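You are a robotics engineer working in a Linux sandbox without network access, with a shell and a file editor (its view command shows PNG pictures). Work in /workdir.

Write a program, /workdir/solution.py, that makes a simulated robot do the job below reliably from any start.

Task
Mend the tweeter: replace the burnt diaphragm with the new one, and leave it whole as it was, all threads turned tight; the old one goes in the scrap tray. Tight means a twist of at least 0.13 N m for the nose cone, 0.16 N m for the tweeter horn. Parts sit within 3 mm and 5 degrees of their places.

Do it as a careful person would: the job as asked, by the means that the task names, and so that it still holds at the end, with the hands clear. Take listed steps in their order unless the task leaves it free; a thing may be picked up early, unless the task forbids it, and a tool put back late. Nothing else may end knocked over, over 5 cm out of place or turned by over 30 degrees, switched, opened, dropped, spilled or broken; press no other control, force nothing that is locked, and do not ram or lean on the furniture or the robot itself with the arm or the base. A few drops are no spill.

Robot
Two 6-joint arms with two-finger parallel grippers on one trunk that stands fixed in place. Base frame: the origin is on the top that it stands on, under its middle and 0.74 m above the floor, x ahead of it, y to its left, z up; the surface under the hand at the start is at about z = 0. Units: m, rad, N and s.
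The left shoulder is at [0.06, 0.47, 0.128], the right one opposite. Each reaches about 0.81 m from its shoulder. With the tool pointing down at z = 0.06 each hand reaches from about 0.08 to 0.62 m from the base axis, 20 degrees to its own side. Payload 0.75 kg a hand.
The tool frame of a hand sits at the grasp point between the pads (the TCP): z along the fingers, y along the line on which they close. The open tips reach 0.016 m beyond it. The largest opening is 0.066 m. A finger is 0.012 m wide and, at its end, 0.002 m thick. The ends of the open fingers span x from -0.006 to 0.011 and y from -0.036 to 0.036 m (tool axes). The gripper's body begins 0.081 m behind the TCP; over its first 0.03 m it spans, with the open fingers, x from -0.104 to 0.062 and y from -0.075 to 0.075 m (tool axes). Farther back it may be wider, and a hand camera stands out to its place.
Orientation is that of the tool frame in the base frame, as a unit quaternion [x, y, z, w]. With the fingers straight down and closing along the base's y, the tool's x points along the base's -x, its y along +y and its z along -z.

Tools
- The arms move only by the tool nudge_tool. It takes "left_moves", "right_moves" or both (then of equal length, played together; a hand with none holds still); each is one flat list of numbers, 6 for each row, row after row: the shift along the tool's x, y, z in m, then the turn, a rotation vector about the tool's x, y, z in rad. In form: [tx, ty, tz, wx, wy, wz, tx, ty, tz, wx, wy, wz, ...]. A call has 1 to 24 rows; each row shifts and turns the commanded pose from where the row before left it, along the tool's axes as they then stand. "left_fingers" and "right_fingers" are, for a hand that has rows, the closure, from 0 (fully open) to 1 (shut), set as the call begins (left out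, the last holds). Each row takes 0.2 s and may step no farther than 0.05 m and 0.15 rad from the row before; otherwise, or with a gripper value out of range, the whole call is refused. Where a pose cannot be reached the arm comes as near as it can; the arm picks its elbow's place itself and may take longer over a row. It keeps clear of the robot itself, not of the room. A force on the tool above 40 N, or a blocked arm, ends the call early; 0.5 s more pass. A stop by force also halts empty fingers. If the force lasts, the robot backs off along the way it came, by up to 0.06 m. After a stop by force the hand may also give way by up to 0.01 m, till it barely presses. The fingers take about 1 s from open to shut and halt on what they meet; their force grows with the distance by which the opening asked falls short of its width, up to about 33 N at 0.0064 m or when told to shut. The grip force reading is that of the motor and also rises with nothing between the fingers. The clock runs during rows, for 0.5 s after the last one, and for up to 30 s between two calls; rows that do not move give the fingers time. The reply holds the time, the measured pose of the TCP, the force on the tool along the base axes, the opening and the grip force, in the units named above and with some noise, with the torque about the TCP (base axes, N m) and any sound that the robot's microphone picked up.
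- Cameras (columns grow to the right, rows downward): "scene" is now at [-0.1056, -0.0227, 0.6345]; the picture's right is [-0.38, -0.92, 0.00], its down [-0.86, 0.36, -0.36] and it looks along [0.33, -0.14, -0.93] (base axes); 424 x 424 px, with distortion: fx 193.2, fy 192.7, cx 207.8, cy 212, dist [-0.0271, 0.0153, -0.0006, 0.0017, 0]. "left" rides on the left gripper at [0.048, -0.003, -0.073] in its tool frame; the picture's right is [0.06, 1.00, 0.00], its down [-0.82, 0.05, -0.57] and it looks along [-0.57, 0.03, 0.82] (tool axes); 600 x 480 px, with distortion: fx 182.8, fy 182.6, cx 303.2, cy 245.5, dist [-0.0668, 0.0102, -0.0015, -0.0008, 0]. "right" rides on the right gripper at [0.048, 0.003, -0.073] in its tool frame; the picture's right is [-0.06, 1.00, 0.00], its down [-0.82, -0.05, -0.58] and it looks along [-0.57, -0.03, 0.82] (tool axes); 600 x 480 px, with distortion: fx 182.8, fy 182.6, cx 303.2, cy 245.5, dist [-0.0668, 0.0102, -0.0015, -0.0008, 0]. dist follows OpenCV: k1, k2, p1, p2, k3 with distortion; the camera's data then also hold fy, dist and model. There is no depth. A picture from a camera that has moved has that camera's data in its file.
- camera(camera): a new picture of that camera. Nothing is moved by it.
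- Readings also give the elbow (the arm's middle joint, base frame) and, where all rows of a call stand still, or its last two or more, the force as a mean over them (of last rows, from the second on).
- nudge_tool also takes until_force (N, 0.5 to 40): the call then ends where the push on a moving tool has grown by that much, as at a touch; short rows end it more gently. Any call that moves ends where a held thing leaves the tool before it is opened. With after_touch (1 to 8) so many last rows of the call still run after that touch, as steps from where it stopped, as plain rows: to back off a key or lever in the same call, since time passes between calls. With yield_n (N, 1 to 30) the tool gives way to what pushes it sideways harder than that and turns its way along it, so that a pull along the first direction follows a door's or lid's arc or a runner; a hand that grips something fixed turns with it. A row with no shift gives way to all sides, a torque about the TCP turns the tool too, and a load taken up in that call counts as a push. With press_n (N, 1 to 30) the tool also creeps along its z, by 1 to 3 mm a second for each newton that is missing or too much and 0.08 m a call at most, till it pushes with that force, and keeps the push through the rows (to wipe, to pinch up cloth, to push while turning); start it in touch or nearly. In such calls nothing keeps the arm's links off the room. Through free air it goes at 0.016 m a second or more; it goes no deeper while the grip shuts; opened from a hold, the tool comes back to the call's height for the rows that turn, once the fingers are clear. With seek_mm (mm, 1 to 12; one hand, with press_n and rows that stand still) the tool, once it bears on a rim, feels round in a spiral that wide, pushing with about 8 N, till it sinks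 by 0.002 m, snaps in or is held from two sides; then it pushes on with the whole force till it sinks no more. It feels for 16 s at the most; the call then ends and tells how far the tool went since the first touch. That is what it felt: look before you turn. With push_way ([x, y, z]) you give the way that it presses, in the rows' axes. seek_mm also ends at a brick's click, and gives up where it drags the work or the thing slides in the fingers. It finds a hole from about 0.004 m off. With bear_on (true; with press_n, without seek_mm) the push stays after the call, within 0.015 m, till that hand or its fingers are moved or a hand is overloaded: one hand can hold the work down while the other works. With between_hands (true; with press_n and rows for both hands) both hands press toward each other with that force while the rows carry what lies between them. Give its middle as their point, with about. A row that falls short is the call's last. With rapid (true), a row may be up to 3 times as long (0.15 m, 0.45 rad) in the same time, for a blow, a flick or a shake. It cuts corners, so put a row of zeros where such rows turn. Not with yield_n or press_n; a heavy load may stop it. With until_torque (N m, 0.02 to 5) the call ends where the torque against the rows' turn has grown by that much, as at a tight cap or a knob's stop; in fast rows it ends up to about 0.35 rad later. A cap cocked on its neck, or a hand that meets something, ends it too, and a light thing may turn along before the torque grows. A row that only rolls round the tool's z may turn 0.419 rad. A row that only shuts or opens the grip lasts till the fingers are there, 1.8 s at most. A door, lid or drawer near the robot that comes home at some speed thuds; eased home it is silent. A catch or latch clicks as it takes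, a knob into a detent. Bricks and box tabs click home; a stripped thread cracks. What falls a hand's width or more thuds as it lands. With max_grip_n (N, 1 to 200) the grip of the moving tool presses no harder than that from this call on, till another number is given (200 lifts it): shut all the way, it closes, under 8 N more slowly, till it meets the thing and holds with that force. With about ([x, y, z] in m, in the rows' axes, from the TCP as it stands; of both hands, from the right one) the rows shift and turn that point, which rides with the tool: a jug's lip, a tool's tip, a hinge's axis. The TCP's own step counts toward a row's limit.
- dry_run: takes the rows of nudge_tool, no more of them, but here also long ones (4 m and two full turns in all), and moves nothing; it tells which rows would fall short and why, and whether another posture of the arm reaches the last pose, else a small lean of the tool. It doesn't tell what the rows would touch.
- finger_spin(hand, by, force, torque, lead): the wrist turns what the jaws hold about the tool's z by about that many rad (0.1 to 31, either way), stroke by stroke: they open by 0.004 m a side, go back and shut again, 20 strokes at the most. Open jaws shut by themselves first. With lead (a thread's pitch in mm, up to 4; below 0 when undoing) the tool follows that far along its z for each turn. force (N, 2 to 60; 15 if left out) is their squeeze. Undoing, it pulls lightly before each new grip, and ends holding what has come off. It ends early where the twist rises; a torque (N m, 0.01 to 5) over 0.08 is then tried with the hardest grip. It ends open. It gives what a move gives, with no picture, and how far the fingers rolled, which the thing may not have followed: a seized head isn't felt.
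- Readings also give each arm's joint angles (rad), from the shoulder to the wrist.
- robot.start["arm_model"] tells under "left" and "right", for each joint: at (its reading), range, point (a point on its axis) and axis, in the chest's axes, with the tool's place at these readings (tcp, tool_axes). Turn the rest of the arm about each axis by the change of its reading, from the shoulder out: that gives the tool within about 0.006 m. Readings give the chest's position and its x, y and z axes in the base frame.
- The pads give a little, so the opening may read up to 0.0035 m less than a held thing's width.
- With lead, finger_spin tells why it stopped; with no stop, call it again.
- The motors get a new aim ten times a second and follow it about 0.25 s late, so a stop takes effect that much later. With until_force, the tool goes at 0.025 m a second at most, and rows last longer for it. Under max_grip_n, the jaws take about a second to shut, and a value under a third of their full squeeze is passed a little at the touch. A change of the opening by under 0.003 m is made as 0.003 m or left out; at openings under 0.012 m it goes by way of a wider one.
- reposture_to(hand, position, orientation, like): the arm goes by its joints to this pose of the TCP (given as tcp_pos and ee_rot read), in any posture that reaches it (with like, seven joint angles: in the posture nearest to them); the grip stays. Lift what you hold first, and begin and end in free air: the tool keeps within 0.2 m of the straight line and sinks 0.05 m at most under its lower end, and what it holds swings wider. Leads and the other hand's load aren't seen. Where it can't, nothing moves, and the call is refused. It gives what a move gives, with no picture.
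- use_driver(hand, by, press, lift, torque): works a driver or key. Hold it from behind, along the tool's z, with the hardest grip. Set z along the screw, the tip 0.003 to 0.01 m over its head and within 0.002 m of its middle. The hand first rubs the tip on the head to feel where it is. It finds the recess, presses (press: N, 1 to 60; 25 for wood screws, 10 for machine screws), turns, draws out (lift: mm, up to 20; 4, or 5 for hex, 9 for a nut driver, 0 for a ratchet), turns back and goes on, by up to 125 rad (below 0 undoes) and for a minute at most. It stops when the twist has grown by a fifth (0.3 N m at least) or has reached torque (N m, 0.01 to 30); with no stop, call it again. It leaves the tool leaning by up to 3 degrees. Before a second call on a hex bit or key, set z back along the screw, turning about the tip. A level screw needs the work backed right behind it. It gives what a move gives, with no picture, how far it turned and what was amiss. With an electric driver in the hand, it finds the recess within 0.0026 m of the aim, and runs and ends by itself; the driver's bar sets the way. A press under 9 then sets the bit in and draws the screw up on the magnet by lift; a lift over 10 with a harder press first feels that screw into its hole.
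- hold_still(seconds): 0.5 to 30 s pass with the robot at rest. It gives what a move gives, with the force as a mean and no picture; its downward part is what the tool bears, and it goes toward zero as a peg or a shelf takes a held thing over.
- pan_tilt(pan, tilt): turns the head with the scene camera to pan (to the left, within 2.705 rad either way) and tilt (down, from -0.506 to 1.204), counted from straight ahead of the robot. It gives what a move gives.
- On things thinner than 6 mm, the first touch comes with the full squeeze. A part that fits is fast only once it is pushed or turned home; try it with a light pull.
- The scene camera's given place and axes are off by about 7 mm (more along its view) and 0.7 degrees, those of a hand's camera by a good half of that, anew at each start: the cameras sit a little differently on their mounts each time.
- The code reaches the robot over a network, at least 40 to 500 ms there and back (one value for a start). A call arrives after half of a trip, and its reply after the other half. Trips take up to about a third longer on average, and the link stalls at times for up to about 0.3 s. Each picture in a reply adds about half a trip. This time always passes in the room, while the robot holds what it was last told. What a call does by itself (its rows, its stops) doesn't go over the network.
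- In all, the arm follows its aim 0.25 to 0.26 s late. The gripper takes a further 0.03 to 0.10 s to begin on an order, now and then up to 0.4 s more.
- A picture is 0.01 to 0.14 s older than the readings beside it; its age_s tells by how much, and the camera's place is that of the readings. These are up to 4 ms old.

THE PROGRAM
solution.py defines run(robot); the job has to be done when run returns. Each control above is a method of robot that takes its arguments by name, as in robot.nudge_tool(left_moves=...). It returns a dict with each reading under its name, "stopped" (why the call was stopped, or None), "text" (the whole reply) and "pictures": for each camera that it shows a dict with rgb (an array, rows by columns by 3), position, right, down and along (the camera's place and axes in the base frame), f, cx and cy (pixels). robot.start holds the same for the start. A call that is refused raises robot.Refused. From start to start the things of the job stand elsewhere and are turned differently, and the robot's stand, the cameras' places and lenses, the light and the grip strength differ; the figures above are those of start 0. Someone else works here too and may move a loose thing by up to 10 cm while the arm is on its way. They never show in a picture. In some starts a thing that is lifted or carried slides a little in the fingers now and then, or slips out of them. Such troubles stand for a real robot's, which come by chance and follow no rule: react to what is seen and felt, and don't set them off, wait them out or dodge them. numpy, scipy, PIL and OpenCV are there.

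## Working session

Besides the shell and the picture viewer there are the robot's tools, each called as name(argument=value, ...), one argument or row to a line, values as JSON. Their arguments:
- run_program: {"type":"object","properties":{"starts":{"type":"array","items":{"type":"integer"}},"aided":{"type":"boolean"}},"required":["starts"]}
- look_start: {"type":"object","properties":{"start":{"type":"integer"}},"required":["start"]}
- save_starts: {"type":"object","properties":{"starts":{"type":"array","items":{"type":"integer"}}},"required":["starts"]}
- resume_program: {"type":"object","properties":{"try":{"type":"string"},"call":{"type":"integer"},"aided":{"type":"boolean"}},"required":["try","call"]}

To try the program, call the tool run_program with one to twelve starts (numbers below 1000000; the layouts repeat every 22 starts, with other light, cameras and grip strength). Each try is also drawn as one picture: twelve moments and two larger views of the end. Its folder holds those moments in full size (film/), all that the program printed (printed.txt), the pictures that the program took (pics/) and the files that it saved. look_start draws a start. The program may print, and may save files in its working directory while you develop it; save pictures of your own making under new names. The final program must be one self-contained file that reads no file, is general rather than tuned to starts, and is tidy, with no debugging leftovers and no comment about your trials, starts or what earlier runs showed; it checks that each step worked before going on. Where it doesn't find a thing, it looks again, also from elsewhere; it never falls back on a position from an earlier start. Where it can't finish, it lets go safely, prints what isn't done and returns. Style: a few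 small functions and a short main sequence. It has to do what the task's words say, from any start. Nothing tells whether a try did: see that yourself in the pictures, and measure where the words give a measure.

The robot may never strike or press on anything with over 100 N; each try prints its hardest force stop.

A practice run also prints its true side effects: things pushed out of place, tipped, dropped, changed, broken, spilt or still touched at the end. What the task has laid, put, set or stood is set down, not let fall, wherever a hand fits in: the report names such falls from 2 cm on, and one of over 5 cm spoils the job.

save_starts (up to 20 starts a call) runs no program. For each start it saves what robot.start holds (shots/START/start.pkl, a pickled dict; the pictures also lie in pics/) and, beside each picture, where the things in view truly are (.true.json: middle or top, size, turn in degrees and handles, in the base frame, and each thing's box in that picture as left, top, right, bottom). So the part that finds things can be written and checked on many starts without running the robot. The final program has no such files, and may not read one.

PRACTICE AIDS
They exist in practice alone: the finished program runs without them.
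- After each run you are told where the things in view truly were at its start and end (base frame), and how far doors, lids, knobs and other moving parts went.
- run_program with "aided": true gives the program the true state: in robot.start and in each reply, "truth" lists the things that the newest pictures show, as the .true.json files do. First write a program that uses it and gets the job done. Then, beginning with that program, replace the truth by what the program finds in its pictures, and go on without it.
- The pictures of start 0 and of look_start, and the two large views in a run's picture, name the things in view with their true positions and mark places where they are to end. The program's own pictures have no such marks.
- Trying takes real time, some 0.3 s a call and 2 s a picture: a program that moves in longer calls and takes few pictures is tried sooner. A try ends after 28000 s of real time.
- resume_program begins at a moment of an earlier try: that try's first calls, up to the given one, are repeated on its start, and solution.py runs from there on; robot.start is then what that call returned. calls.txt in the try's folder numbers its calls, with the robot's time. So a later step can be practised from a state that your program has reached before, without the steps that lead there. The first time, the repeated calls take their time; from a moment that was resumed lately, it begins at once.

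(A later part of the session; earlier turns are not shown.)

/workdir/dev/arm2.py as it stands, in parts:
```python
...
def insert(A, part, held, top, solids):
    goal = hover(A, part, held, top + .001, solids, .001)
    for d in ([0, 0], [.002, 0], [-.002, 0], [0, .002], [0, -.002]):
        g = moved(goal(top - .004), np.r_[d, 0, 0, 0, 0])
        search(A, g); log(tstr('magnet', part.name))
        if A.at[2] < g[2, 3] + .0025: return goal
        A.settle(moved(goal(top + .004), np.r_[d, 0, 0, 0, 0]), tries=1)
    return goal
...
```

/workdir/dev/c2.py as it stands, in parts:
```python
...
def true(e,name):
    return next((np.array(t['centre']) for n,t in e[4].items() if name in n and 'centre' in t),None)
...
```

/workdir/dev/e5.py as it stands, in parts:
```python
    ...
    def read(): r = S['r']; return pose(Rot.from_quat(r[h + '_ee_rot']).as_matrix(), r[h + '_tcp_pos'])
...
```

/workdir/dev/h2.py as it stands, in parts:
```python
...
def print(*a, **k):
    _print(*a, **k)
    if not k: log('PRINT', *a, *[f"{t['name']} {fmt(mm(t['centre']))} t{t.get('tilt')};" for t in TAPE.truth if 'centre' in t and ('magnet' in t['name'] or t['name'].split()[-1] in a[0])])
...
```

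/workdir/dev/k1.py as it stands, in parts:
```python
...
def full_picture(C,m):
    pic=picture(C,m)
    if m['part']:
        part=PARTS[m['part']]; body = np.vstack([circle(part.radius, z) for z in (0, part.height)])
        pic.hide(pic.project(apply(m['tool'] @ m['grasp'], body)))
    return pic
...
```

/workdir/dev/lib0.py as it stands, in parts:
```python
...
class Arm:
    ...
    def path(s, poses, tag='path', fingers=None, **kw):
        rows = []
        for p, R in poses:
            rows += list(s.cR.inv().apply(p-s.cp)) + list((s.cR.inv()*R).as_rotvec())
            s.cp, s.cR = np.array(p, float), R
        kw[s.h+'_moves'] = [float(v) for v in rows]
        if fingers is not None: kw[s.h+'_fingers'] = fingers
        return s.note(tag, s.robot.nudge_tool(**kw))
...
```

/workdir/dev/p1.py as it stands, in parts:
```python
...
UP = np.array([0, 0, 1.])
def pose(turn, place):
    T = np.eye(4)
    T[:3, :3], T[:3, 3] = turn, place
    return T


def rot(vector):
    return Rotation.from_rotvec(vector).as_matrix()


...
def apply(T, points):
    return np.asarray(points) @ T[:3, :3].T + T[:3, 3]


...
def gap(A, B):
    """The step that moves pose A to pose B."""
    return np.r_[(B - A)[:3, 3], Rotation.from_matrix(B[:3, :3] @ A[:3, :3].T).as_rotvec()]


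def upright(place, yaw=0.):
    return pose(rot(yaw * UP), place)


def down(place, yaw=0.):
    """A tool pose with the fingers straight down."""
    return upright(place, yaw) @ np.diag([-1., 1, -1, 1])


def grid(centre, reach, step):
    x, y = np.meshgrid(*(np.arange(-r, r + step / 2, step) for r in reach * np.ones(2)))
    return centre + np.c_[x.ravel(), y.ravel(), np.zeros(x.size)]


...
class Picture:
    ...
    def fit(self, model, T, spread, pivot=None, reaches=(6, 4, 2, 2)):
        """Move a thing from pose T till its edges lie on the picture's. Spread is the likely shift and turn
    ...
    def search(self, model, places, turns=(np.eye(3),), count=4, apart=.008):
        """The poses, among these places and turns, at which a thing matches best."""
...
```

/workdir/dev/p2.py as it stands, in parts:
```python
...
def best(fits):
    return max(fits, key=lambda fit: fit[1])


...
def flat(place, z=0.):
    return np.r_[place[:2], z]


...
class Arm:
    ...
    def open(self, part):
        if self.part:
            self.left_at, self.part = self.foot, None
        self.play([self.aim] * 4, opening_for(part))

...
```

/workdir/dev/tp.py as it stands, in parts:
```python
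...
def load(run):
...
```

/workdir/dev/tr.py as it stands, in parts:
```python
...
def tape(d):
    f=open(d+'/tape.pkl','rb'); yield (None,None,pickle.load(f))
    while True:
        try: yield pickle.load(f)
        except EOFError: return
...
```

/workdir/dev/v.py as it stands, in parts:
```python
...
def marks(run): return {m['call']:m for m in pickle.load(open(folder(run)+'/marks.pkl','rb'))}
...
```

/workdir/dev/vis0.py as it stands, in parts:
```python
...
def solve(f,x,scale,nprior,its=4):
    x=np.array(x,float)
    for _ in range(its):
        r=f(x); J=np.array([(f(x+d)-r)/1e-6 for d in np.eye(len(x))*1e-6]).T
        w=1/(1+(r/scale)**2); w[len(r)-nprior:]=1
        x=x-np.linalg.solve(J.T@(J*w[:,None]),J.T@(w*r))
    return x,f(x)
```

```bash
cd /workdir; cat dev/e31.py; cat dev/h2.py; cat dev/b2.py; cat dev/fl.sh; ls; ls runs 2>/dev/null | tail -20
```

```text
# experiment: drop the horn again and again
def mend(left, right):
    arm = right
    rest(left); rest(right)
    spots = free_spots(right, 3); right.room = min(spots, key=lambda spot: abs(right.polar(spot)[0] - .4))
    find_tweeter(right, sightings(right, far_tweeter_model))
    take_off(arm, HORN)
    rng = np.random.default_rng(int(abs(arm.joints['at'][0]) * 1e4) % 9973)
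    for k in range(4):
        way = list(arm.arc(arm.over(TRAVEL), flat(spots[0], TRAVEL))) or [flat(spots[0], TRAVEL)]
        place = way[rng.integers(1, len(way))] + np.r_[rng.uniform(-.02, .02, 2), 0]
        arm.travel(place)
        arm.roll(rng.uniform(-2.8, 2.8))
        arm.tip = rng.uniform(.25, .5); arm.play(arm.line(arm.goal(flat(place, .11))))
        arm.open(HORN); arm.play([arm.aim] * 6); arm.tip = 0.
        log('DROPPED', k, tstr(arm, HORN))
        for attempt in range(3):
            try:
                let_go(arm, HORN, spots[0]); take_again(arm, HORN); arm.picture()
                log('RECOVERED', k, attempt, tstr(arm, HORN)); break
            except Trouble as trouble: print(f'Trouble with the horn: {trouble}.')
        else: break
    return []
_see_fallen = see_fallen
def see_fallen(pic, near, reach):
    P = _see_fallen(pic, near, reach); t = truth('horn'); Q = []
    for T in P:
        if all(np.linalg.norm((T - U)[:3, 3]) > .012 for U in Q): Q.append(T)
    log('  FALLEN', reach, *[f"{boldness(pic, T):.2f} {fmt(np.round(mm(T[:3, 3])))} t{np.degrees(np.arccos(abs(T[2, 2]))):.0f};" for T in Q[:3]], 'true', mm(t['centre']), t['tilt'], t['yaw'])
    return P
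_mouth_of = mouth_of
def mouth_of(pic, T):
    m = _mouth_of(pic, T); log('  MOUTH', np.round(m, 2)); return m


# ================================================================ dev harness
import pickle, traceback, time, sys, os
LOG = open('log.txt', 'w'); MARKS = []; TAPE = None; ARMS = {}
def fmt(v):
    if isinstance(v, np.ndarray): return '[' + ' '.join(f'{x:.4g}' for x in v.ravel()) + ']'
    return f'{v:.4g}' if isinstance(v, float) else str(v)
def log(*a): print(f'{len(TAPE.calls):3d}', *map(fmt, a), file=LOG, flush=True)
def mm(v): return np.round(np.asarray(v, float) * 1000, 1) + 0
def deg(v): return np.round(np.degrees(v), 1) + 0
def chain():
    f, out = sys._getframe(2), []
    while f and f.f_code.co_name != 'run':
        n = f.f_code.co_name
        if n[0] not in '_<' and n not in ('play', 'take', 'call'): out.append(n)
        f = f.f_back
    return '/'.join(out[::-1][-3:])
def truth(name): return next((t for t in TAPE.truth if name in t['name']), None)
def tstr(arm, part=None):
    m, out = truth('magnet'), ''
    part = part or arm.part
    t = part and truth(part.name)
    if m and t and arm.tweeter is not None:
        rel = np.array(t['centre']) - flat(m['centre']) - part.height / 2 * UP
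        out = f"TRUE {part.name[:4]} {fmt(mm(rel))} y{(t['yaw'] - m['yaw']) % 360:.0f} t{t['tilt']} my{m['yaw']:.0f}"
    return out
def pack(r):
    r = dict(r); r['pictures'] = {k: dict(p, rgb=cv2.imencode('.png', p['rgb'], [cv2.IMWRITE_PNG_COMPRESSION, 1])[1]) for k, p in (r.get('pictures') or {}).items()}
    return r
def unpack(r, n):
    r = dict(r); r['pictures'] = {k: dict(p, rgb=cv2.imdecode(p['rgb'], 1), call=n, name=k) for k, p in (r.get('pictures') or {}).items()}
    return r
class Refused(Exception): pass
class Tape:
    def __init__(s, robot, path=None, n=0):
        s.robot, s.calls, s.old, s.out = robot, [], [], open('tape.pkl', 'wb')
        s.Refused = robot.Refused if robot else Refused
        if path: s.src = open(path, 'rb'); s.first = pickle.load(s.src)
        else: s.first = pack(robot.start)
        s.n = n; pickle.dump(s.first, s.out)
        s.start = unpack(s.first, 0); s.truth = s.start.get('truth', []); s.t0 = time.time()
    def __getattr__(s, name):
        def call(**kw):
            i = len(s.calls)
            if i < s.n:
                was, kw0, r = pickle.load(s.src)
                assert was == name, f'tape call {i + 1}: {was} against {name}'
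            else:
                if s.robot is None: raise EOFError('end of tape')
                try: r = pack(getattr(s.robot, name)(**kw))
                except s.Refused as e: r = {'refused': str(e)}
            s.calls.append(name); pickle.dump((name, kw, r), s.out); s.out.flush()
            if 'refused' in r: log('REFUSED', r['refused']); raise s.Refused(r['refused'])
            if r.get('truth'): s.truth = list({t['name']: t for t in s.truth + r['truth']}.values())
            return unpack(r, i + 1)
        return call
def _wrap(cls, name):
    def deco(f):
        old = getattr(cls, name); setattr(cls, name, lambda s, *a, **k: f(old, s, *a, **k))
    return deco
@_wrap(Arm, 'take')
def _take(old, s, r):
    old(s, r); ARMS[s.side] = s
    if not TAPE.calls: return
    h = s.side; c = s.over(0) if s.tweeter is not None else 0
    s.lastpart = s.part or getattr(s, 'lastpart', None)
    extra = ' '.join(l for l in r['text'].split('\n') if not l.startswith(('t:', 'left_', 'right_', 'chest', 'head', 'left joints', 'right joints')))
    log(chain(), f"t{r['t']:.0f} {h[0]}", 'foot' if s.part else 'tcp', mm(s.foot - c), 'lag', mm((s.read - s.aim)[:3, 3]), 'tilt', deg(s.tool[:2, 2]), 'q6', s.angles[6], 'F', np.array(r[h + '_contact_force']), 'Tz', r[h + '_wrist_torque'][2], 'w', mm(s.width), r[h + '_gripper_force'], tstr(s, s.lastpart), ('STOP ' + r['stopped']) if r['stopped'] else '', 'NOTE ' + extra if extra.strip() else '')
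@_wrap(Arm, 'picture')
def _picture(old, s, *a, **k):
    MARKS.append(dict(call=len(TAPE.calls) + 1, side=s.side, tag=chain(), tool=s.tool, read=s.read, X=s.mount, W=s.tweeter, width=s.width, part=s.part and s.part.name, grasp=s.grasp, uv=[], fits=[]))
    pic = old(s, *a, **k); MARKS[-1]['truth'] = list(TAPE.truth)
    return pic
def _note(pic, model, T0, T, share):
    name = model.__name__[:-6]
    if MARKS and MARKS[-1]['call'] == pic.data['call']:
        pic.mark = MARKS[-1]
        pic.mark['uv'].append(pic.project(apply(T, model(apply(inv(T), pic.camera[:3, 3]))[0][:, 2]))); pic.mark['fits'].append((name, T, share))
    log('  FIT', name, round(float(share), 2), 'moved', mm((T - T0)[:3, 3]), 'tilt', deg(T[:2, 2]), 'at', mm(T[:3, 3]))
class _Fit(tuple): pass
@_wrap(Picture, 'fit')
def _fit(old, s, model, T0, *a, **k):
    out = _Fit(old(s, model, T0, *a, **k)); out.args = s, model, T0
    if sys._getframe(2).f_code.co_name != '<genexpr>': _note(s, model, T0, *out)
    return out
_best = best
def best(fits):
    f = _best(fits)
    if hasattr(f, 'args'): _note(*f.args, *f)
    return f
@_wrap(Arm, 'look')
def _look(old, s, *a, **k):
    W = s.tweeter; ok = old(s, *a, **k)
    log('  LOOK', chain(), bool(ok), 'tweeter moved', mm((s.tweeter - W)[:2, 3]), 'yaw', deg(heading(s.tweeter)), 'sag', mm(s.sag), 'lean', deg(s.lean[:2]), 'foot' if s.part else 'tcp', mm(s.foot - s.over(0)), tstr(s))
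    return ok
def aftermath():
    if TAPE.robot is None: return
    TAPE.pan_tilt(pan=-.4, tilt=1.15); TAPE.camera(camera='scene')
    log('AFTER', *[f"{t['name']} {fmt(mm(t['centre']))} t{t.get('tilt')};" for t in TAPE.truth if any(k in t['name'] for k in ('horn', 'cone', 'bush', 'diaph', 'magnet'))])
_print = print
def print(*a, **k):
    _print(*a, **k)
    if not k: log('PRINT', *a, *[f"{t['name']} {fmt(mm(t['centre']))} t{t.get('tilt')};" for t in TAPE.truth if 'centre' in t and ('magnet' in t['name'] or t['name'].split()[-1] in a[0])])
_see_rise = see_rise
def see_rise(arm, pic, part, *a):
    r = _see_rise(arm, pic, part, *a); log('  RISE', part.name, r and mm(r), tstr(arm, part)); return r
_run = run
def run(robot):
    global TAPE
    TAPE = Tape(robot, *REPLAY)
    try: _run(TAPE)
    except Exception: traceback.print_exc(file=LOG); _print('CRASH', str(sys.exc_info()[1])[:90])
    else: aftermath()
    finally:
        log('real seconds', round(time.time() - TAPE.t0)); LOG.flush()
        pickle.dump(MARKS, open('marks.pkl', 'wb'))
# b2.py [final | extra.py...] [@run n]  -> solution.py
import sys, glob
a = sys.argv[1:]; rep = ()
if len(a) >= 2 and a[-2].startswith('@'):
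    rep = (sorted(glob.glob(f'/workdir/runs/{a[-2][1:]}*'))[0] + '/tape.pkl', int(a[-1])); a = a[:-2]
rd = lambda f: open('/workdir/dev/' + f).read()
src = ''.join(map(rd, ('p1.py', 'p2.py', 'p3.py')))
if a != ['final']: src += ''.join(map(rd, a)) + rd('h2.py') + f'REPLAY = {rep!r}\n'
open('/workdir/solution.py', 'w').write(src)
# fl.sh RUN : short log of the drop experiment
sed -n '/DROPPED 0/,$p' runs/$1/log.txt | grep -v "FIT\|LOOK" | sed -E 's/ lag \[[^]]*\]//; s/ my-?[0-9]+//; s/; the commanded.*//; s/ Tz \S+//; s/ F \[[^]]*\]//; s/tweeter magnet[^;]*;//; s/ t[0-9]+ r / /; s/\S*\/(\w+\/\w+)/\1/; s/ w ([0-9.]+) \S+/ w\1/' | awk '/FALLEN/ {if ($0 ~ / 0.02 / && last02) next; last02 = ($0 ~ / 0.02 /); print; next} /DROP|RECOV|PRINT Tr|REFUS|STOP|NOTE|tip_to|stand_up\/grip|set_down\/open/ {print}' | cut -c1-${2:-150}
dev
pics
runs
shots
solution.py
start0
028_start200
028_start201
028_start202
028_start203
028_start204
028_start205
028_start206
028_start207
028_start208
028_start209
028_start210
028_start211
029_start13
029_start18
029_start2
029_start9
030_start13
030_start18
030_start2
030_start9
```

```bash
cd /workdir; python3 dev/b2.py final; for r in 029_start9 029_start13 029_start18; do echo == $r; bash dev/fl.sh $r 170 | head -24; done; python3 - <<'E'
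import pickle,numpy as np
f=open('/workdir/runs/030_start9/tape.pkl','rb'); s=pickle.load(f)
m=s['arm_model']['right']
for k in m: print(k, np.round(m[k],3).tolist() if not isinstance(m[k],(str,dict)) else m[k])
E
```

```text
== 029_start9
 59 DROPPED 0 TRUE horn [79 -175 0] y152 t0
 65   FALLEN take_again/stand_up 0.16 0.9458 ('[246.9 -268.8 29.2]', np.float64(22.6)) true [234 -266 27] 0 27
 69   FALLEN stand_up/face_fallen 0.02 0.6962 None true [234 -266 27] 0 27
 72   FALLEN take_again/stand_up 0.16 0.9945 ('[241.6 -273.4 28.2]', np.float64(6.4)) true [234 -266 27] 0 27
 76   FALLEN stand_up/face_fallen 0.02 0.7586 ('[245.6 -265.8 28.6]', np.float64(25.8)) true [234 -266 27] 0 27
 83   FALLEN take_again/stand_up 0.16 1 ('[241 -274.3 28.9]', np.float64(4.2)) true [234 -266 27] 0 27
 87   FALLEN stand_up/face_fallen 0.02 0.7437 None true [234 -266 27] 0 27
 90   FALLEN take_again/stand_up 0.16 1 ('[247.5 -275 24.9]', np.float64(10.7)) true [234 -266 27] 0 27
 94   FALLEN stand_up/face_fallen 0.02 0.8273 ('[247.9 -266.1 24.2]', np.float64(29.1)) true [234 -266 27] 0 27
101   FALLEN take_again/stand_up 0.16 1 ('[237 -266.1 28.6]', np.float64(19.6)) true [234 -266 27] 0 27
105   FALLEN stand_up/face_fallen 0.02 0.7741 ('[249.3 -270.4 28.5]', np.float64(25.0)) true [234 -266 27] 0 27
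118 RECOVERED 0 0 TRUE horn [79 -176 20] y152 t0
124 DROPPED 1 TRUE horn [116 -118 1] y74 t90
130   FALLEN take_again/stand_up 0.16 0.7622 ('[277.5 -215.1 25.9]', np.float64(89.0)) true [271 -209 28] 90 -51
134   FALLEN stand_up/face_fallen 0.02 0.7375 None true [271 -209 28] 90 -51
137   FALLEN take_again/stand_up 0.16 0.7705 ('[278.6 -214 22.7]', np.float64(87.6)) true [271 -209 28] 90 -51
141   FALLEN stand_up/face_fallen 0.02 0.6813 None true [271 -209 28] 90 -51
144   FALLEN take_again/stand_up 0.16 0.876 ('[278.7 -213.9 20.2]', np.float64(88.0)) true [271 -209 28] 90 -51
148   FALLEN stand_up/face_fallen 0.02 0.8607 ('[277.8 -217.9 28]', np.float64(86.7)) true [271 -209 28] 90 -51
154   FALLEN take_again/stand_up 0.16 0.8154 ('[281.7 -214.5 23.6]', np.float64(87.7)) true [271 -209 28] 90 -51
158   FALLEN stand_up/face_fallen 0.02 0.8457 ('[277.7 -217.9 27]', np.float64(87.7)) true [271 -209 28] 90 -51
167   FALLEN take_again/stand_up 0.16 0.8971 ('[274.6 -215.5 25.5]', np.float64(89.8)) true [271 -209 28] 90 -51
171   FALLEN stand_up/face_fallen 0.02 0.8433 ('[277.3 -218.3 27.5]', np.float64(89.3)) true [271 -209 28] 90 -51
180 stand_up/grip tcp [120.3 -108.2 31.9] tilt [0.1 0.1] q6 0.148 w54.4 TRUE horn [116 -118 1] y74 t90  
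== 029_start13
 60 DROPPED 0 TRUE horn [103 -354 1] y110 t90
 66   FALLEN take_again/stand_up 0.16 0.95 ('[261.5 -405.7 21.4]', np.float64(89.9)) true [262 -408 28] 90 29
 70   FALLEN stand_up/face_fallen 0.02 0.9758 ('[259.8 -409.3 22.9]', np.float64(89.5)) true [262 -408 28] 90 29
 79 stand_up/grip tcp [96.6 -337.7 25.6] tilt [-0.2 0.1] q6 -1.784 w54.7 TRUE horn [103 -354 1] y110 t90  
 84 stand_up/settle foot [348.6 -440.9 58.1] tilt [42.8 -3.6] q6 -0.663 w54.7 TRUE horn [365 -448 59] y341 t42  NOTE right hand out of reach, approached as far as the arm
 85 set_down/settle foot [348.5 -440.6 58] tilt [42.8 -3.6] q6 -0.707 w54.7 TRUE horn [364 -448 59] y341 t42  NOTE right hand out of reach, approached as far as the arm c
 86 set_down/settle foot [348.4 -440.6 58] tilt [42.8 -3.6] q6 -0.707 w54.7 TRUE horn [364 -448 59] y341 t42  NOTE right hand out of reach, approached as far as the arm c
 87 set_down/glide foot [347.1 -438.8 60.7] tilt [43.3 -3.7] q6 -0.782 w54.7 TRUE horn [363 -446 61] y340 t41  NOTE right hand out of reach, approached as far as the arm 
 88 REFUSED row 2 steps farther than a row can; nothing moved
 91 rest/travel foot [348 -439.3 63.9] tilt [43.7 -4.1] q6 -0.867 w65.8 TRUE horn [332 -444 0] y339 t0  NOTE right hand out of reach, approached as far as the arm can: ro
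 92 REFUSED row 1 steps farther than a row can; nothing moved
== 029_start18
 58 DROPPED 0 TRUE horn [112 -206 1] y53 t90
 64   FALLEN take_again/stand_up 0.16 0.8562 ('[263.7 -199.3 29.6]', np.float64(90.0)) true [260 -196 28] 90 -17
 68   FALLEN stand_up/face_fallen 0.02 0.9401 ('[265.1 -202.1 26.8]', np.float64(89.5)) true [260 -196 28] 90 -17
 77 stand_up/grip tcp [114.3 -197.9 31.1] tilt [0.2 -0.5] q6 -0.325 w54.1 TRUE horn [112 -206 1] y53 t90  
 81 stand_up/settle foot [295.4 -252.1 57.4] tilt [36.8 21.5] q6 0.52 w53.1 TRUE horn [313 -249 52] y353 t42  NOTE right hand out of reach, approached as far as the arm c
 82 set_down/settle foot [295.2 -251.4 57] tilt [37 21.8] q6 0.616 w53.1 TRUE horn [312 -249 52] y353 t41  NOTE right hand out of reach, approached as far as the arm can:
 83 set_down/settle foot [294.9 -251.4 56.5] tilt [37.1 22] q6 0.67 w53.1 TRUE horn [312 -248 52] y353 t41  NOTE right hand out of reach, approached as far as the arm can
 84 set_down/glide foot [294.4 -253.5 59.3] tilt [37.6 22.2] q6 0.813 w53.1 TRUE horn [311 -250 54] y353 t41  NOTE right hand out of reach, approached as far as the arm c
 85 REFUSED row 2 steps farther than a row can; nothing moved
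 88 rest/travel foot [294.3 -253.3 61.9] tilt [37.6 22.6] q6 0.846 w66 TRUE horn [279 -262 0] y346 t0  NOTE right hand out of reach, approached as far as the arm can: row
 89 REFUSED row 1 steps farther than a row can; nothing moved
at [0.212, -0.142, 0.0, 1.519, -0.002, 1.784, 0.209]
range [[-3.054, 3.054], [-1.815, 1.222], [0.0, 0.0], [0.035, 3.107], [-3.054, 3.054], [-1.833, 2.199], [-3.054, 3.054]]
point [[0.06, -0.47, -0.048], [0.06, -0.47, 0.0], [0.06, -0.47, 0.0], [0.076, -0.466, 0.305], [0.268, -0.425, 0.344], [0.364, -0.405, 0.363], [0.362, -0.405, 0.258]]
axis [[0.0, 0.0, 1.0], [-0.21, 0.978, 0.0], [0.0, 0.0, 0.0], [-0.21, 0.978, 0.0], [0.959, 0.206, 0.192], [-0.21, 0.978, -0.002], [-0.019, -0.006, -1.0]]Traceback (most recent call last):
  File "<stdin>", line 4, in <module>
    return _wrapfunc(a, 'round', decimals=decimals, out=out)
    return _wrapit(obj, method, *args, **kwds)
    result = getattr(arr, method)(*args, **kwds)
numpy._core._exceptions._UFuncOutputCastingError: Cannot cast ufunc 'multiply' output from dtype('float64') to dtype('bool') with casting rule 'same_kind'
```

```bash
cd /workdir; cat dev/k1.py | head -40; cat > dev/m1.py <<'E'
import sys; sys.path.insert(0,'/workdir/dev')
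import pickle, numpy as np
exec(open('/workdir/dev/p1.py').read())
s=pickle.load(open('/workdir/runs/030_start9/tape.pkl','rb')); m=s['arm_model']['right']
print({k:m[k] for k in m if k in('tcp','tool_axes')})
ch=np.array([0,0,.128])
def fk(q):
    T=np.eye(4); A=[];P=[]
    for j in (0,1,3,4,5,6):
        A.append(T[:3,:3]@m['axis'][j]); P.append(apply(T,m['point'][j]))
        R=rot(A[-1]/np.linalg.norm(A[-1])*(q[j]-m['at'][j])); T=pose(R,P[-1]-R@P[-1])@T
    tool=T@pose(Rotation.from_matrix(np.transpose(m['tool_axes'])).as_matrix(),m['tcp'])
    J=np.hstack([np.cross(A,tool[:3,3]-P),A]).T
    tool[:3,3]+=ch
    return tool,J,np.array(P)+ch
def ik(q,G):
    q=q.copy()
    for _ in range(30):
        T,J,P=fk(q); e=gap(T,G)
        if np.linalg.norm(e)<1e-4: break
        d=np.linalg.solve(J.T@J+1e-5*np.eye(6),J.T@e); q[[0,1,3,4,5,6]]+=d*min(1,.3/abs(d).max())
    return q,np.linalg.norm(e),P
sh=np.array([.06,-.47,0])
for r in .28,.36,.44:
  for psi in 0,30,45,60,90:
    q=np.array(m['at'],float); p=sh+[r,0,0]; Q=[]
    q,e,P=ik(q,down(p+[0,0,.13],np.radians(psi)))
    for t in np.linspace(0,1.2,12):
        q,e,P=ik(q,down(p+[0,0,.13],np.radians(psi))@pose(rot([0,-t,0]),0)); Q.append(q)
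    for z in np.linspace(.13,.04,8):
        q,e,P=ik(q,down(p+[0,0,z],np.radians(psi))@pose(rot([0,-1.2,0]),0)); Q.append(q)
    Q=np.array(Q)
    print(r,psi,'end',np.round(q,2),'min q5',Q[:,5].min().round(2),'max step',abs(np.diff(Q,axis=0)).max().round(2),'q3max',Q[:,3].max().round(2),'wrist',P[4].round(2),'e',round(e,4))
E
python3 dev/m1.py
```

```text
from v import *
import time,collections
exec(open('/workdir/dev/p2.py').read().split('# ---- An arm')[0]) if 0 else None
PARTS={p.name:p for p in (HORN,CONE,BUSH,BURNT,NEW)}
def full_picture(C,m):
    pic=picture(C,m)
    if m['part']:
        part=PARTS[m['part']]; body = np.vstack([circle(part.radius, z) for z in (0, part.height)])
        pic.hide(pic.project(apply(m['tool'] @ m['grasp'], body)))
    return pic
if __name__=='__main__':
  tot=collections.Counter()
  for d in sorted(glob.glob('/workdir/runs/02[456]_*')):
    run=d.split('/')[-1]; M=marks(run); C=None
    for k,m in M.items():
        f=[x for x in m['fits'] if x[0]=='tweeter']
        if not f or 'find_tweeter' in m['tag']: continue
        tot[round(np.floor(f[0][2]*20)/20,2)]+=1
        if f[0][2]<.5:
            C=C or tape(run); pic=full_picture(C,m); t0=time.time()
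            G=pic.search(tweeter_model,grid(flat(m['W'][:3,3]),.012,.003),[rot(a*UP)@m['W'][:3,:3] for a in np.arange(-.3,.31,.05)],4,.004)
            T,s=best(pic.fit(tweeter_model,T,[.004]*3+[.02]*3,m['tool']) for T in G)
            print(run,k,m['tag'][-34:],m['part'],f'{f[0][2]:.2f} -> {s:.2f}',np.round(gap(m['W'],T)*[1e3,1e3,1e3,57,57,57],1),f'{time.time()-t0:.1f}s')
  print(sorted(tot.items()))
{'tcp': [0.3603, -0.4058, 0.1635], 'tool_axes': [[-0.9998, -0.0021, 0.0184], [-0.0022, 1.0, -0.0057], [-0.0183, -0.0058, -0.9998]]}
0.28 0 end [ 0.    0.18  0.    3.02  0.   -1.27 -0.  ] min q5 -1.27 max step 0.22 q3max 3.03 wrist [ 0.15 -0.47  0.11] e 0.0
0.28 30 end [-0.66  0.2   0.    2.83  1.91  1.16 -3.03] min q5 0.78 max step 0.23 q3max 2.83 wrist [ 0.18 -0.56  0.11] e 0.0
0.28 45 end [-0.73  0.24  0.    2.67  1.54  1.2  -2.9 ] min q5 0.97 max step 0.18 q3max 2.67 wrist [ 0.21 -0.6   0.11] e 0.0
0.28 60 end [-0.71  0.31  0.    2.5   1.27  1.28 -2.8 ] min q5 1.1 max step 0.14 q3max 2.5 wrist [ 0.25 -0.63  0.11] e 0.0
0.28 90 end [-0.59  0.45  0.    2.16  0.89  1.52 -2.71] min q5 1.22 max step 0.12 q3max 2.16 wrist [ 0.34 -0.66  0.11] e 0.0
0.36 0 end [ 0.    0.22  0.    2.75  0.   -1.03 -0.  ] min q5 -1.03 max step 0.21 q3max 2.76 wrist [ 0.23 -0.47  0.11] e 0.0
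0.36 30 end [-0.44  0.27  0.    2.59  2.07  1.05 -2.88] min q5 0.66 max step 0.26 q3max 2.6 wrist [ 0.26 -0.56  0.11] e 0.0
0.36 45 end [-0.52  0.33  0.    2.44  1.67  1.13 -2.74] min q5 0.89 max step 0.18 q3max 2.44 wrist [ 0.29 -0.6   0.11] e 0.0
0.36 60 end [-0.54  0.41  0.    2.26  1.38  1.25 -2.64] min q5 1.07 max step 0.14 q3max 2.26 wrist [ 0.33 -0.63  0.11] e 0.0
0.36 90 end [-0.48  0.59  0.    1.87  0.98  1.56 -2.55] min q5 1.25 max step 0.11 q3max 1.87 wrist [ 0.42 -0.66  0.11] e 0.0
0.44 0 end [ 0.    0.32  0.    2.47  0.   -0.85 -0.  ] min q5 -0.85 max step 0.2 q3max 2.47 wrist [ 0.31 -0.47  0.11] e 0.0
0.44 30 end [-0.32  0.38  0.    2.32  2.1   0.94 -2.74] min q5 0.62 max step 0.27 q3max 2.32 wrist [ 0.34 -0.56  0.11] e 0.0
0.44 45 end [-0.4   0.45  0.    2.16  1.71  1.06 -2.58] min q5 0.87 max step 0.18 q3max 2.16 wrist [ 0.37 -0.6   0.11] e 0.0
0.44 60 end [-0.44  0.54  0.    1.97  1.41  1.22 -2.47] min q5 1.09 max step 0.14 q3max 1.97 wrist [ 0.41 -0.63  0.11] e 0.0
0.44 90 end [-0.4   0.75  0.    1.52  1.03  1.61 -2.36] min q5 1.35 max step 0.11 q3max 1.52 wrist [ 0.5  -0.66  0.11] e 0.0
```

```bash
cd /workdir/dev; cat v.py | head -30; cat > m2.py <<'E'
from k1 import *
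for d in sorted(glob.glob('/workdir/runs/0[23][90]_*')):
    run=d.split('/')[-1]; M=marks(run); C=tape(run); out=[]
    for k,m in M.items():
        if not any(w in m['tag'] for w in('fallen','stand_up')): continue
        t=[x for x in m['truth'] if 'horn' in x['name']][0]
        pic=full_picture(C,m); near=flat(m['tool'][:3,3])
        G=pic.search(horn_model,grid(near,.14,.003))
        T,s=best(pic.fit(horn_model,T,[.005,.005,.005,.01,.01,.001],T@upright(.054*UP),(4,3,2,2)) for T in G)
        out.append(f"{k}:t{t['tilt']} h{m['tool'][2,3]*100:.0f} s{s:.2f} d{np.linalg.norm(T[:2,3]-t['centre'][:2])*1000:.0f}")
    print(run,' | '.join(out))
E
time python3 m2.py
```

```text
# v.py RUN            : list pictures;  v.py RUN cols scale x0,y0,x1,y1 call...  -> pics/m.png (call_ = no overlay)
import pickle, glob, sys
exec(''.join(open('/workdir/dev/'+f).read() for f in ('p1.py','p2.py','p3.py')))
sys.path.insert(0,'/workdir/dev')
from vis0 import draw, mont
def folder(run): return sorted(glob.glob(f'/workdir/runs/{run}') or glob.glob(f'/workdir/runs/{run}*'))[0]
def tape(run):
    f=open(folder(run)+'/tape.pkl','rb'); out=[(None,None,pickle.load(f))]
    while True:
        try: out.append(pickle.load(f))
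        except EOFError: return out
def marks(run): return {m['call']:m for m in pickle.load(open(folder(run)+'/marks.pkl','rb'))}
def picture(calls,m,hide=True):
    p=calls[m['call']][2]['pictures'][m['side']]; pic=Picture(dict(p,rgb=cv2.imdecode(p['rgb'],1))); pic.camera=m['tool']@m['X']; pic.m=m
    for uv in np.split(pic.project(apply(m['tool'], finger_model(m['width'])[0][:, 2])), 2) if hide else []:
        pic.hide(np.vstack([uv, 9 * uv[0] - 8 * uv[5], 9 * uv[-1] - 8 * uv[9]]))
    return pic
def crop(pic,box,sc,pts=(),gamma=.75,label=None):
    im=(255*(pic.data['rgb']/255.)**gamma).astype(np.uint8); x0,y0,x1,y1=map(int,box)
    im=cv2.copyMakeBorder(im,200,200,200,200,0)[y0+200:y1+200,x0+200:x1+200]
    out=draw(dict(rgb=im),[],sc)
    for u,col in zip(pts,[(0,255,0),(255,0,255),(255,255,0),(0,0,255)]*5): draw(None,np.reshape(u,(-1,2))-[x0,y0],sc,col,out)
    cv2.putText(out,label or f"{pic.m['call']} {pic.m['tag'][-24:]}",(3,14),0,.45,(0,255,255),1); return out
if __name__=='__main__':
    M=marks(sys.argv[1])
    if len(sys.argv)==2: print([(k,m['tag']) for k,m in M.items()]); sys.exit()
    C=tape(sys.argv[1])
    mont([crop(picture(C,M[int(k.strip('_'))]),sys.argv[4].split(','),float(sys.argv[3]),M[int(k)]['uv'] if not k.endswith('_') else ()) for k in sys.argv[5:]],int(sys.argv[2]))
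020_start10 
029_start13 66:t90 h15 s0.30 d19 | 70:t90 h12 s0.29 d11 | 73:t90 h9 s0.30 d129 | 76:t90 h9 s0.29 d120
029_start18 64:t90 h15 s0.38 d27 | 68:t90 h13 s0.32 d12 | 71:t90 h10 s0.31 d172 | 74:t90 h10 s0.29 d177
029_start2 66:t0 h15 s0.86 d9 | 70:t0 h13 s0.74 d10 | 95:t90 h15 s0.36 d167 | 100:t90 h13 s0.34 d180 | 103:t90 h21 s0.37 d189 | 108:t90 h13 s0.35 d213 | 111:t90 h27 s0.32 d29 | 115:t90 h12 s0.33 d10 | 118:t90 h10 s0.26 d9 | 121:t90 h10 s0.28 d13
029_start9 65:t0 h15 s0.86 d11 | 69:t0 h13 s0.82 d11 | 72:t0 h21 s0.82 d10 | 76:t0 h13 s0.82 d10 | 79:t0 h10 s0.62 d10 | 83:t0 h27 s0.76 d10 | 87:t0 h13 s0.80 d10 | 90:t0 h19 s0.91 d12 | 94:t0 h12 s0.85 d10 | 97:t0 h9 s0.57 d11 | 101:t0 h19 s0.82 d10 | 105:t0 h13 s0.85 d11 | 108:t0 h10 s0.57 d10 | 130:t90 h15 s0.38 d10 | 134:t90 h13 s0.29 d142 | 137:t90 h21 s0.32 d11 | 141:t90 h12 s0.34 d114 | 144:t90 h27 s0.34 d26 | 148:t90 h12 s0.30 d151 | 151:t90 h10 s0.30 d147 | 154:t90 h19 s0.35 d22 | 158:t90 h12 s0.29 d141 | 161:t90 h10 s0.28 d125 | 164:t90 h10 s0.30 d139 | 167:t90 h19 s0.35 d16 | 171:t90 h13 s0.31 d141 | 174:t90 h10 s0.29 d150 | 177:t90 h10 s0.28 d153 | 209:t0 h15 s0.82 d1 | 213:t0 h13 s0.81 d1 | 235:t90 h15 s0.39 d140 | 239:t90 h14 s0.34 d138 | 242:t90 h21 s0.29 d23 | 246:t90 h13 s0.30 d11 | 249:t90 h10 s0.26 d125 | 252:t90 h10 s0.28 d156 | 297:t90 h15 s0.39 d185 | 301:t90 h13 s0.33 d160 | 304:t90 h10 s0.32 d130 | 307:t90 h10 s0.28 d131
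030_start13 65:t0 h15 s0.87 d2 | 68:t0 h21 s0.91 d3 | 72:t0 h12 s0.83 d2 | 75:t0 h8 s0.78 d2 | 101:t90 h15 s0.33 d96 | 104:t90 h21 s0.33 d24 | 107:t90 h27 s0.30 d23 | 111:t90 h12 s0.31 d22 | 114:t90 h9 s0.29 d3 | 117:t90 h9 s0.29 d4 | 137:t90 h14 s0.31 d7 | 140:t90 h21 s0.29 d14 | 144:t90 h12 s0.27 d11 | 147:t90 h9 s0.30 d3 | 150:t90 h9 s0.29 d2 | 170:t90 h14 s0.30 d3 | 173:t90 h21 s0.31 d8 | 177:t90 h12 s0.29 d11 | 180:t90 h9 s0.32 d14 | 183:t90 h9 s0.32 d4
030_start18 64:t0 h15 s0.93 d7 | 67:t0 h21 s0.93 d7 | 71:t0 h13 s0.50 d8 | 74:t0 h10 s0.53 d6 | 77:t0 h9 s0.51 d10 | 101:t90 h15 s0.37 d26 | 104:t90 h21 s0.33 d14 | 108:t90 h13 s0.32 d7 | 111:t90 h10 s0.33 d92 | 114:t90 h10 s0.35 d114 | 125:t90 h15 s0.38 d107 | 128:t90 h21 s0.37 d106 | 131:t90 h27 s0.35 d116 | 135:t90 h13 s0.29 d19 | 138:t90 h10 s0.33 d181 | 141:t90 h10 s0.30 d178
030_start2 67:t0 h15 s0.84 d10 | 70:t0 h21 s0.89 d12 | 74:t0 h13 s0.89 d11 | 100:t90 h15 s0.36 d126 | 103:t90 h21 s0.41 d122 | 106:t90 h27 s0.43 d120 | 110:t90 h13 s0.36 d190 | 113:t90 h11 s0.35 d128 | 117:t90 h11 s0.36 d256 | 127:t90 h15 s0.23 d255 | 130:t90 h21 s0.28 d260 | 133:t90 h27 s0.25 d239 | 136:t90 h19 s0.28 d242 | 139:t90 h19 s0.25 d239 | 161:t90 h15 s0.28 d286 | 164:t90 h21 s0.26 d252 | 167:t90 h27 s0.26 d240 | 170:t90 h19 s0.29 d243 | 173:t90 h19 s0.22 d235
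030_start9 65:t90 h15 s0.29 d118 | 68:t90 h21 s0.29 d204 | 71:t90 h27 s0.26 d133 | 74:t90 h19 s0.32 d127 | 78:t90 h13 s0.26 d14 | 81:t90 h10 s0.25 d19 | 84:t90 h10 s0.31 d13 | 125:t90 h15 s0.35 d171 | 128:t90 h21 s0.34 d24 | 132:t90 h12 s0.26 d159 | 135:t90 h9 s0.28 d160 | 139:t90 h9 s0.29 d160 | 186:t0 h15 s0.90 d7 | 189:t0 h21 s0.83 d7 | 193:t0 h13 s0.86 d8 | 218:t90 h15 s0.37 d169 | 221:t90 h21 s0.41 d145 | 225:t90 h13 s0.30 d154 | 228:t90 h10 s0.28 d134 | 231:t90 h10 s0.32 d114 | 257:t90 h14 s0.28 d20 | 260:t90 h21 s0.28 d11 | 264:t90 h12 s0.27 d7 | 267:t90 h10 s0.28 d2 | 270:t90 h10 s0.26 d3
real	0m29.233s
user	0m29.932s
sys	0m1.403s
```

```bash
cd /workdir; python3 - <<'E'
import glob,json,numpy as np,collections
D=collections.defaultdict(list)
for f in sorted(glob.glob('shots/*/pics/*scene*.true.json')+glob.glob('shots/*/*scene*.true.json')):
    j=json.load(open(f)); j=j if isinstance(j,list) else j.get('things',j)
    for t in j:
        c=t.get('centre') or t.get('middle') or t.get('top')
        if c: D[t['name']].append(c+list(t.get('size',[])))
for k,v in D.items():
    try:
        v=np.array(v); print(k,len(v),v.min(0).round(3),v.max(0).round(3))
    except Exception as e: print(k,e)
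E
for r in runs/028_*; do grep -m1 "park/set_down/open" $r/log.txt | grep -o "TRUE.*" | tr '\n' ' '; grep -m1 "FIT tweeter" $r/log.txt | grep -o " at .*"; done
```

```text
tweeter magnet 24 [ 0.139 -0.129  0.037  0.16   0.125  0.074] [0.227 0.024 0.037 0.16  0.125 0.074]
new diaphragm 24 [0.089 0.067 0.013 0.04  0.04  0.015] [0.219 0.246 0.016 0.04  0.04  0.015]
nose cone 24 [ 0.139 -0.129  0.082  0.02   0.02   0.032] [0.227 0.024 0.082 0.02  0.02  0.032]
tweeter horn 24 [ 0.139 -0.129  0.067  0.056  0.056  0.054] [0.227 0.024 0.067 0.056 0.056 0.054]
burnt diaphragm 11 [ 0.15  -0.122  0.047  0.04   0.04   0.015] [0.227 0.024 0.047 0.04  0.04  0.015]
scrap 24 [ 0.114 -0.326  0.004  0.124  0.094] [ 0.21  -0.193  0.004  0.124  0.094]
tweeter leaflet 22 [ 0.388 -0.141  0.133  0.42   0.193  0.265] [0.407 0.117 0.133 0.42  0.193 0.265]
scrap tray 24 [ 0.114 -0.326  0.014  0.13   0.1    0.028] [ 0.21  -0.193  0.014  0.13   0.1    0.028]
peg board 21 [0.102 0.165 0.008 0.2   0.16  0.015] [0.189 0.269 0.008 0.2   0.16  0.015]
brass bush 7 [ 0.157 -0.09   0.06   0.016  0.016  0.011] [ 0.227 -0.012  0.06   0.016  0.016  0.011]
blue t-shirt 13 [0.367 0.428 0.044] [0.368 0.528 0.044]
TRUE horn [171 -295 0] y359 t0 my-82    at [149.5 -22.5 -4.1]
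TRUE horn [233 -347 0] y352 t0 my-102    at [169.9 -67.4 4.1]
TRUE horn [158 -360 0] y354 t0 my-115    at [153.4 -13.4 -2.2]
TRUE horn [218 -356 0] y3 t0 my-83    at [194.9 25.5 -6.9]
TRUE horn [188 -312 0] y5 t0 my-60    at [166.8 -22.5 0.7]
TRUE horn [168 -366 0] y341 t0 my-82    at [150.6 -132.8 2.8]
TRUE horn [198 -320 0] y6 t0 my-54    at [144.3 0.7 -6.8]
TRUE horn [154 -414 0] y335 t0 my-124    at [153.6 -97 -5.7]
TRUE horn [157 -453 0] y343 t0 my-114    at [160.6 9.4 -0.3]
TRUE horn [106 -271 0] y16 t0 my-90    at [223.1 -50.8 9.2]
TRUE horn [160 -328 0] y4 t0 my-88    at [231.3 -29.2 7.9]
TRUE horn [195 -405 0] y345 t0 my-82    at [174.7 -54.3 -1.2]
```

```bash
cd /workdir; bash dev/fl.sh 030_start2 200 | head -24; python3 dev/v.py 030_start2 2 1 0,0,600,480 100_ 103_ 106_ 127_
```

```text
 61 DROPPED 0 TRUE horn [78 -279 0] y169 t0
 67   FALLEN 0.16 0.92 [237 -319 26] t6; 0.75 [239 -317 15] t11; true [227 -312 27] 0 87
 70   FALLEN 0.16 1.00 [237 -321 29] t5; 0.82 [243 -319 17] t15; 0.70 [331 -183 32] t78; true [227 -312 27] 0 87
 74   FALLEN 0.02 0.87 [238 -319 26] t9; true [227 -312 27] 0 87
 88 RECOVERED 0 0 TRUE horn [77 -278 19] y170 t1
 94 DROPPED 1 TRUE horn [281 -178 1] y315 t90
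100   FALLEN 0.16 0.88 [365 -94 27] t38; 0.79 [337 -143 21] t63; 0.75 [336 -125 34] t59; true [430 -211 28] 90 -127
103   FALLEN 0.16 0.92 [375 -89 20] t14; 0.82 [360 -104 30] t42; 0.74 [328 -182 33] t84; true [430 -211 28] 90 -127
106   FALLEN 0.16 0.91 [364 -103 32] t54; 0.81 [330 -178 33] t78; true [430 -211 28] 90 -127
110   FALLEN 0.02 0.73 [378 -120 38] t85; true [396 -258 28] 90 -127
120 stand_up/grip tcp [214.4 -87.8 40.5] tilt [0.1 -0.4] q6 -2.978 w0 TRUE horn [247 -225 1] y315 t90  
120 PRINT Trouble with the horn: the fingers do not get hold of it.  tweeter horn [396 -258 28] t90;
127   FALLEN 0.16 true [396 -258 28] 90 -127
130   FALLEN 0.16 true [396 -258 28] 90 -127
133   FALLEN 0.16 true [396 -258 28] 90 -127
136   FALLEN 0.16 true [396 -258 28] 90 -127
139   FALLEN 0.16 true [396 -258 28] 90 -127
155 PRINT Trouble with the horn: it could not be picked up.  tweeter horn [396 -258 28] t90;
161   FALLEN 0.16 true [396 -258 28] 90 -127
164   FALLEN 0.16 true [396 -258 28] 90 -127
167   FALLEN 0.16 true [396 -258 28] 90 -127
170   FALLEN 0.16 true [396 -258 28] 90 -127
173   FALLEN 0.16 true [396 -258 28] 90 -127
189 PRINT Trouble with the horn: it could not be picked up.  tweeter horn [396 -258 28] t90;
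```

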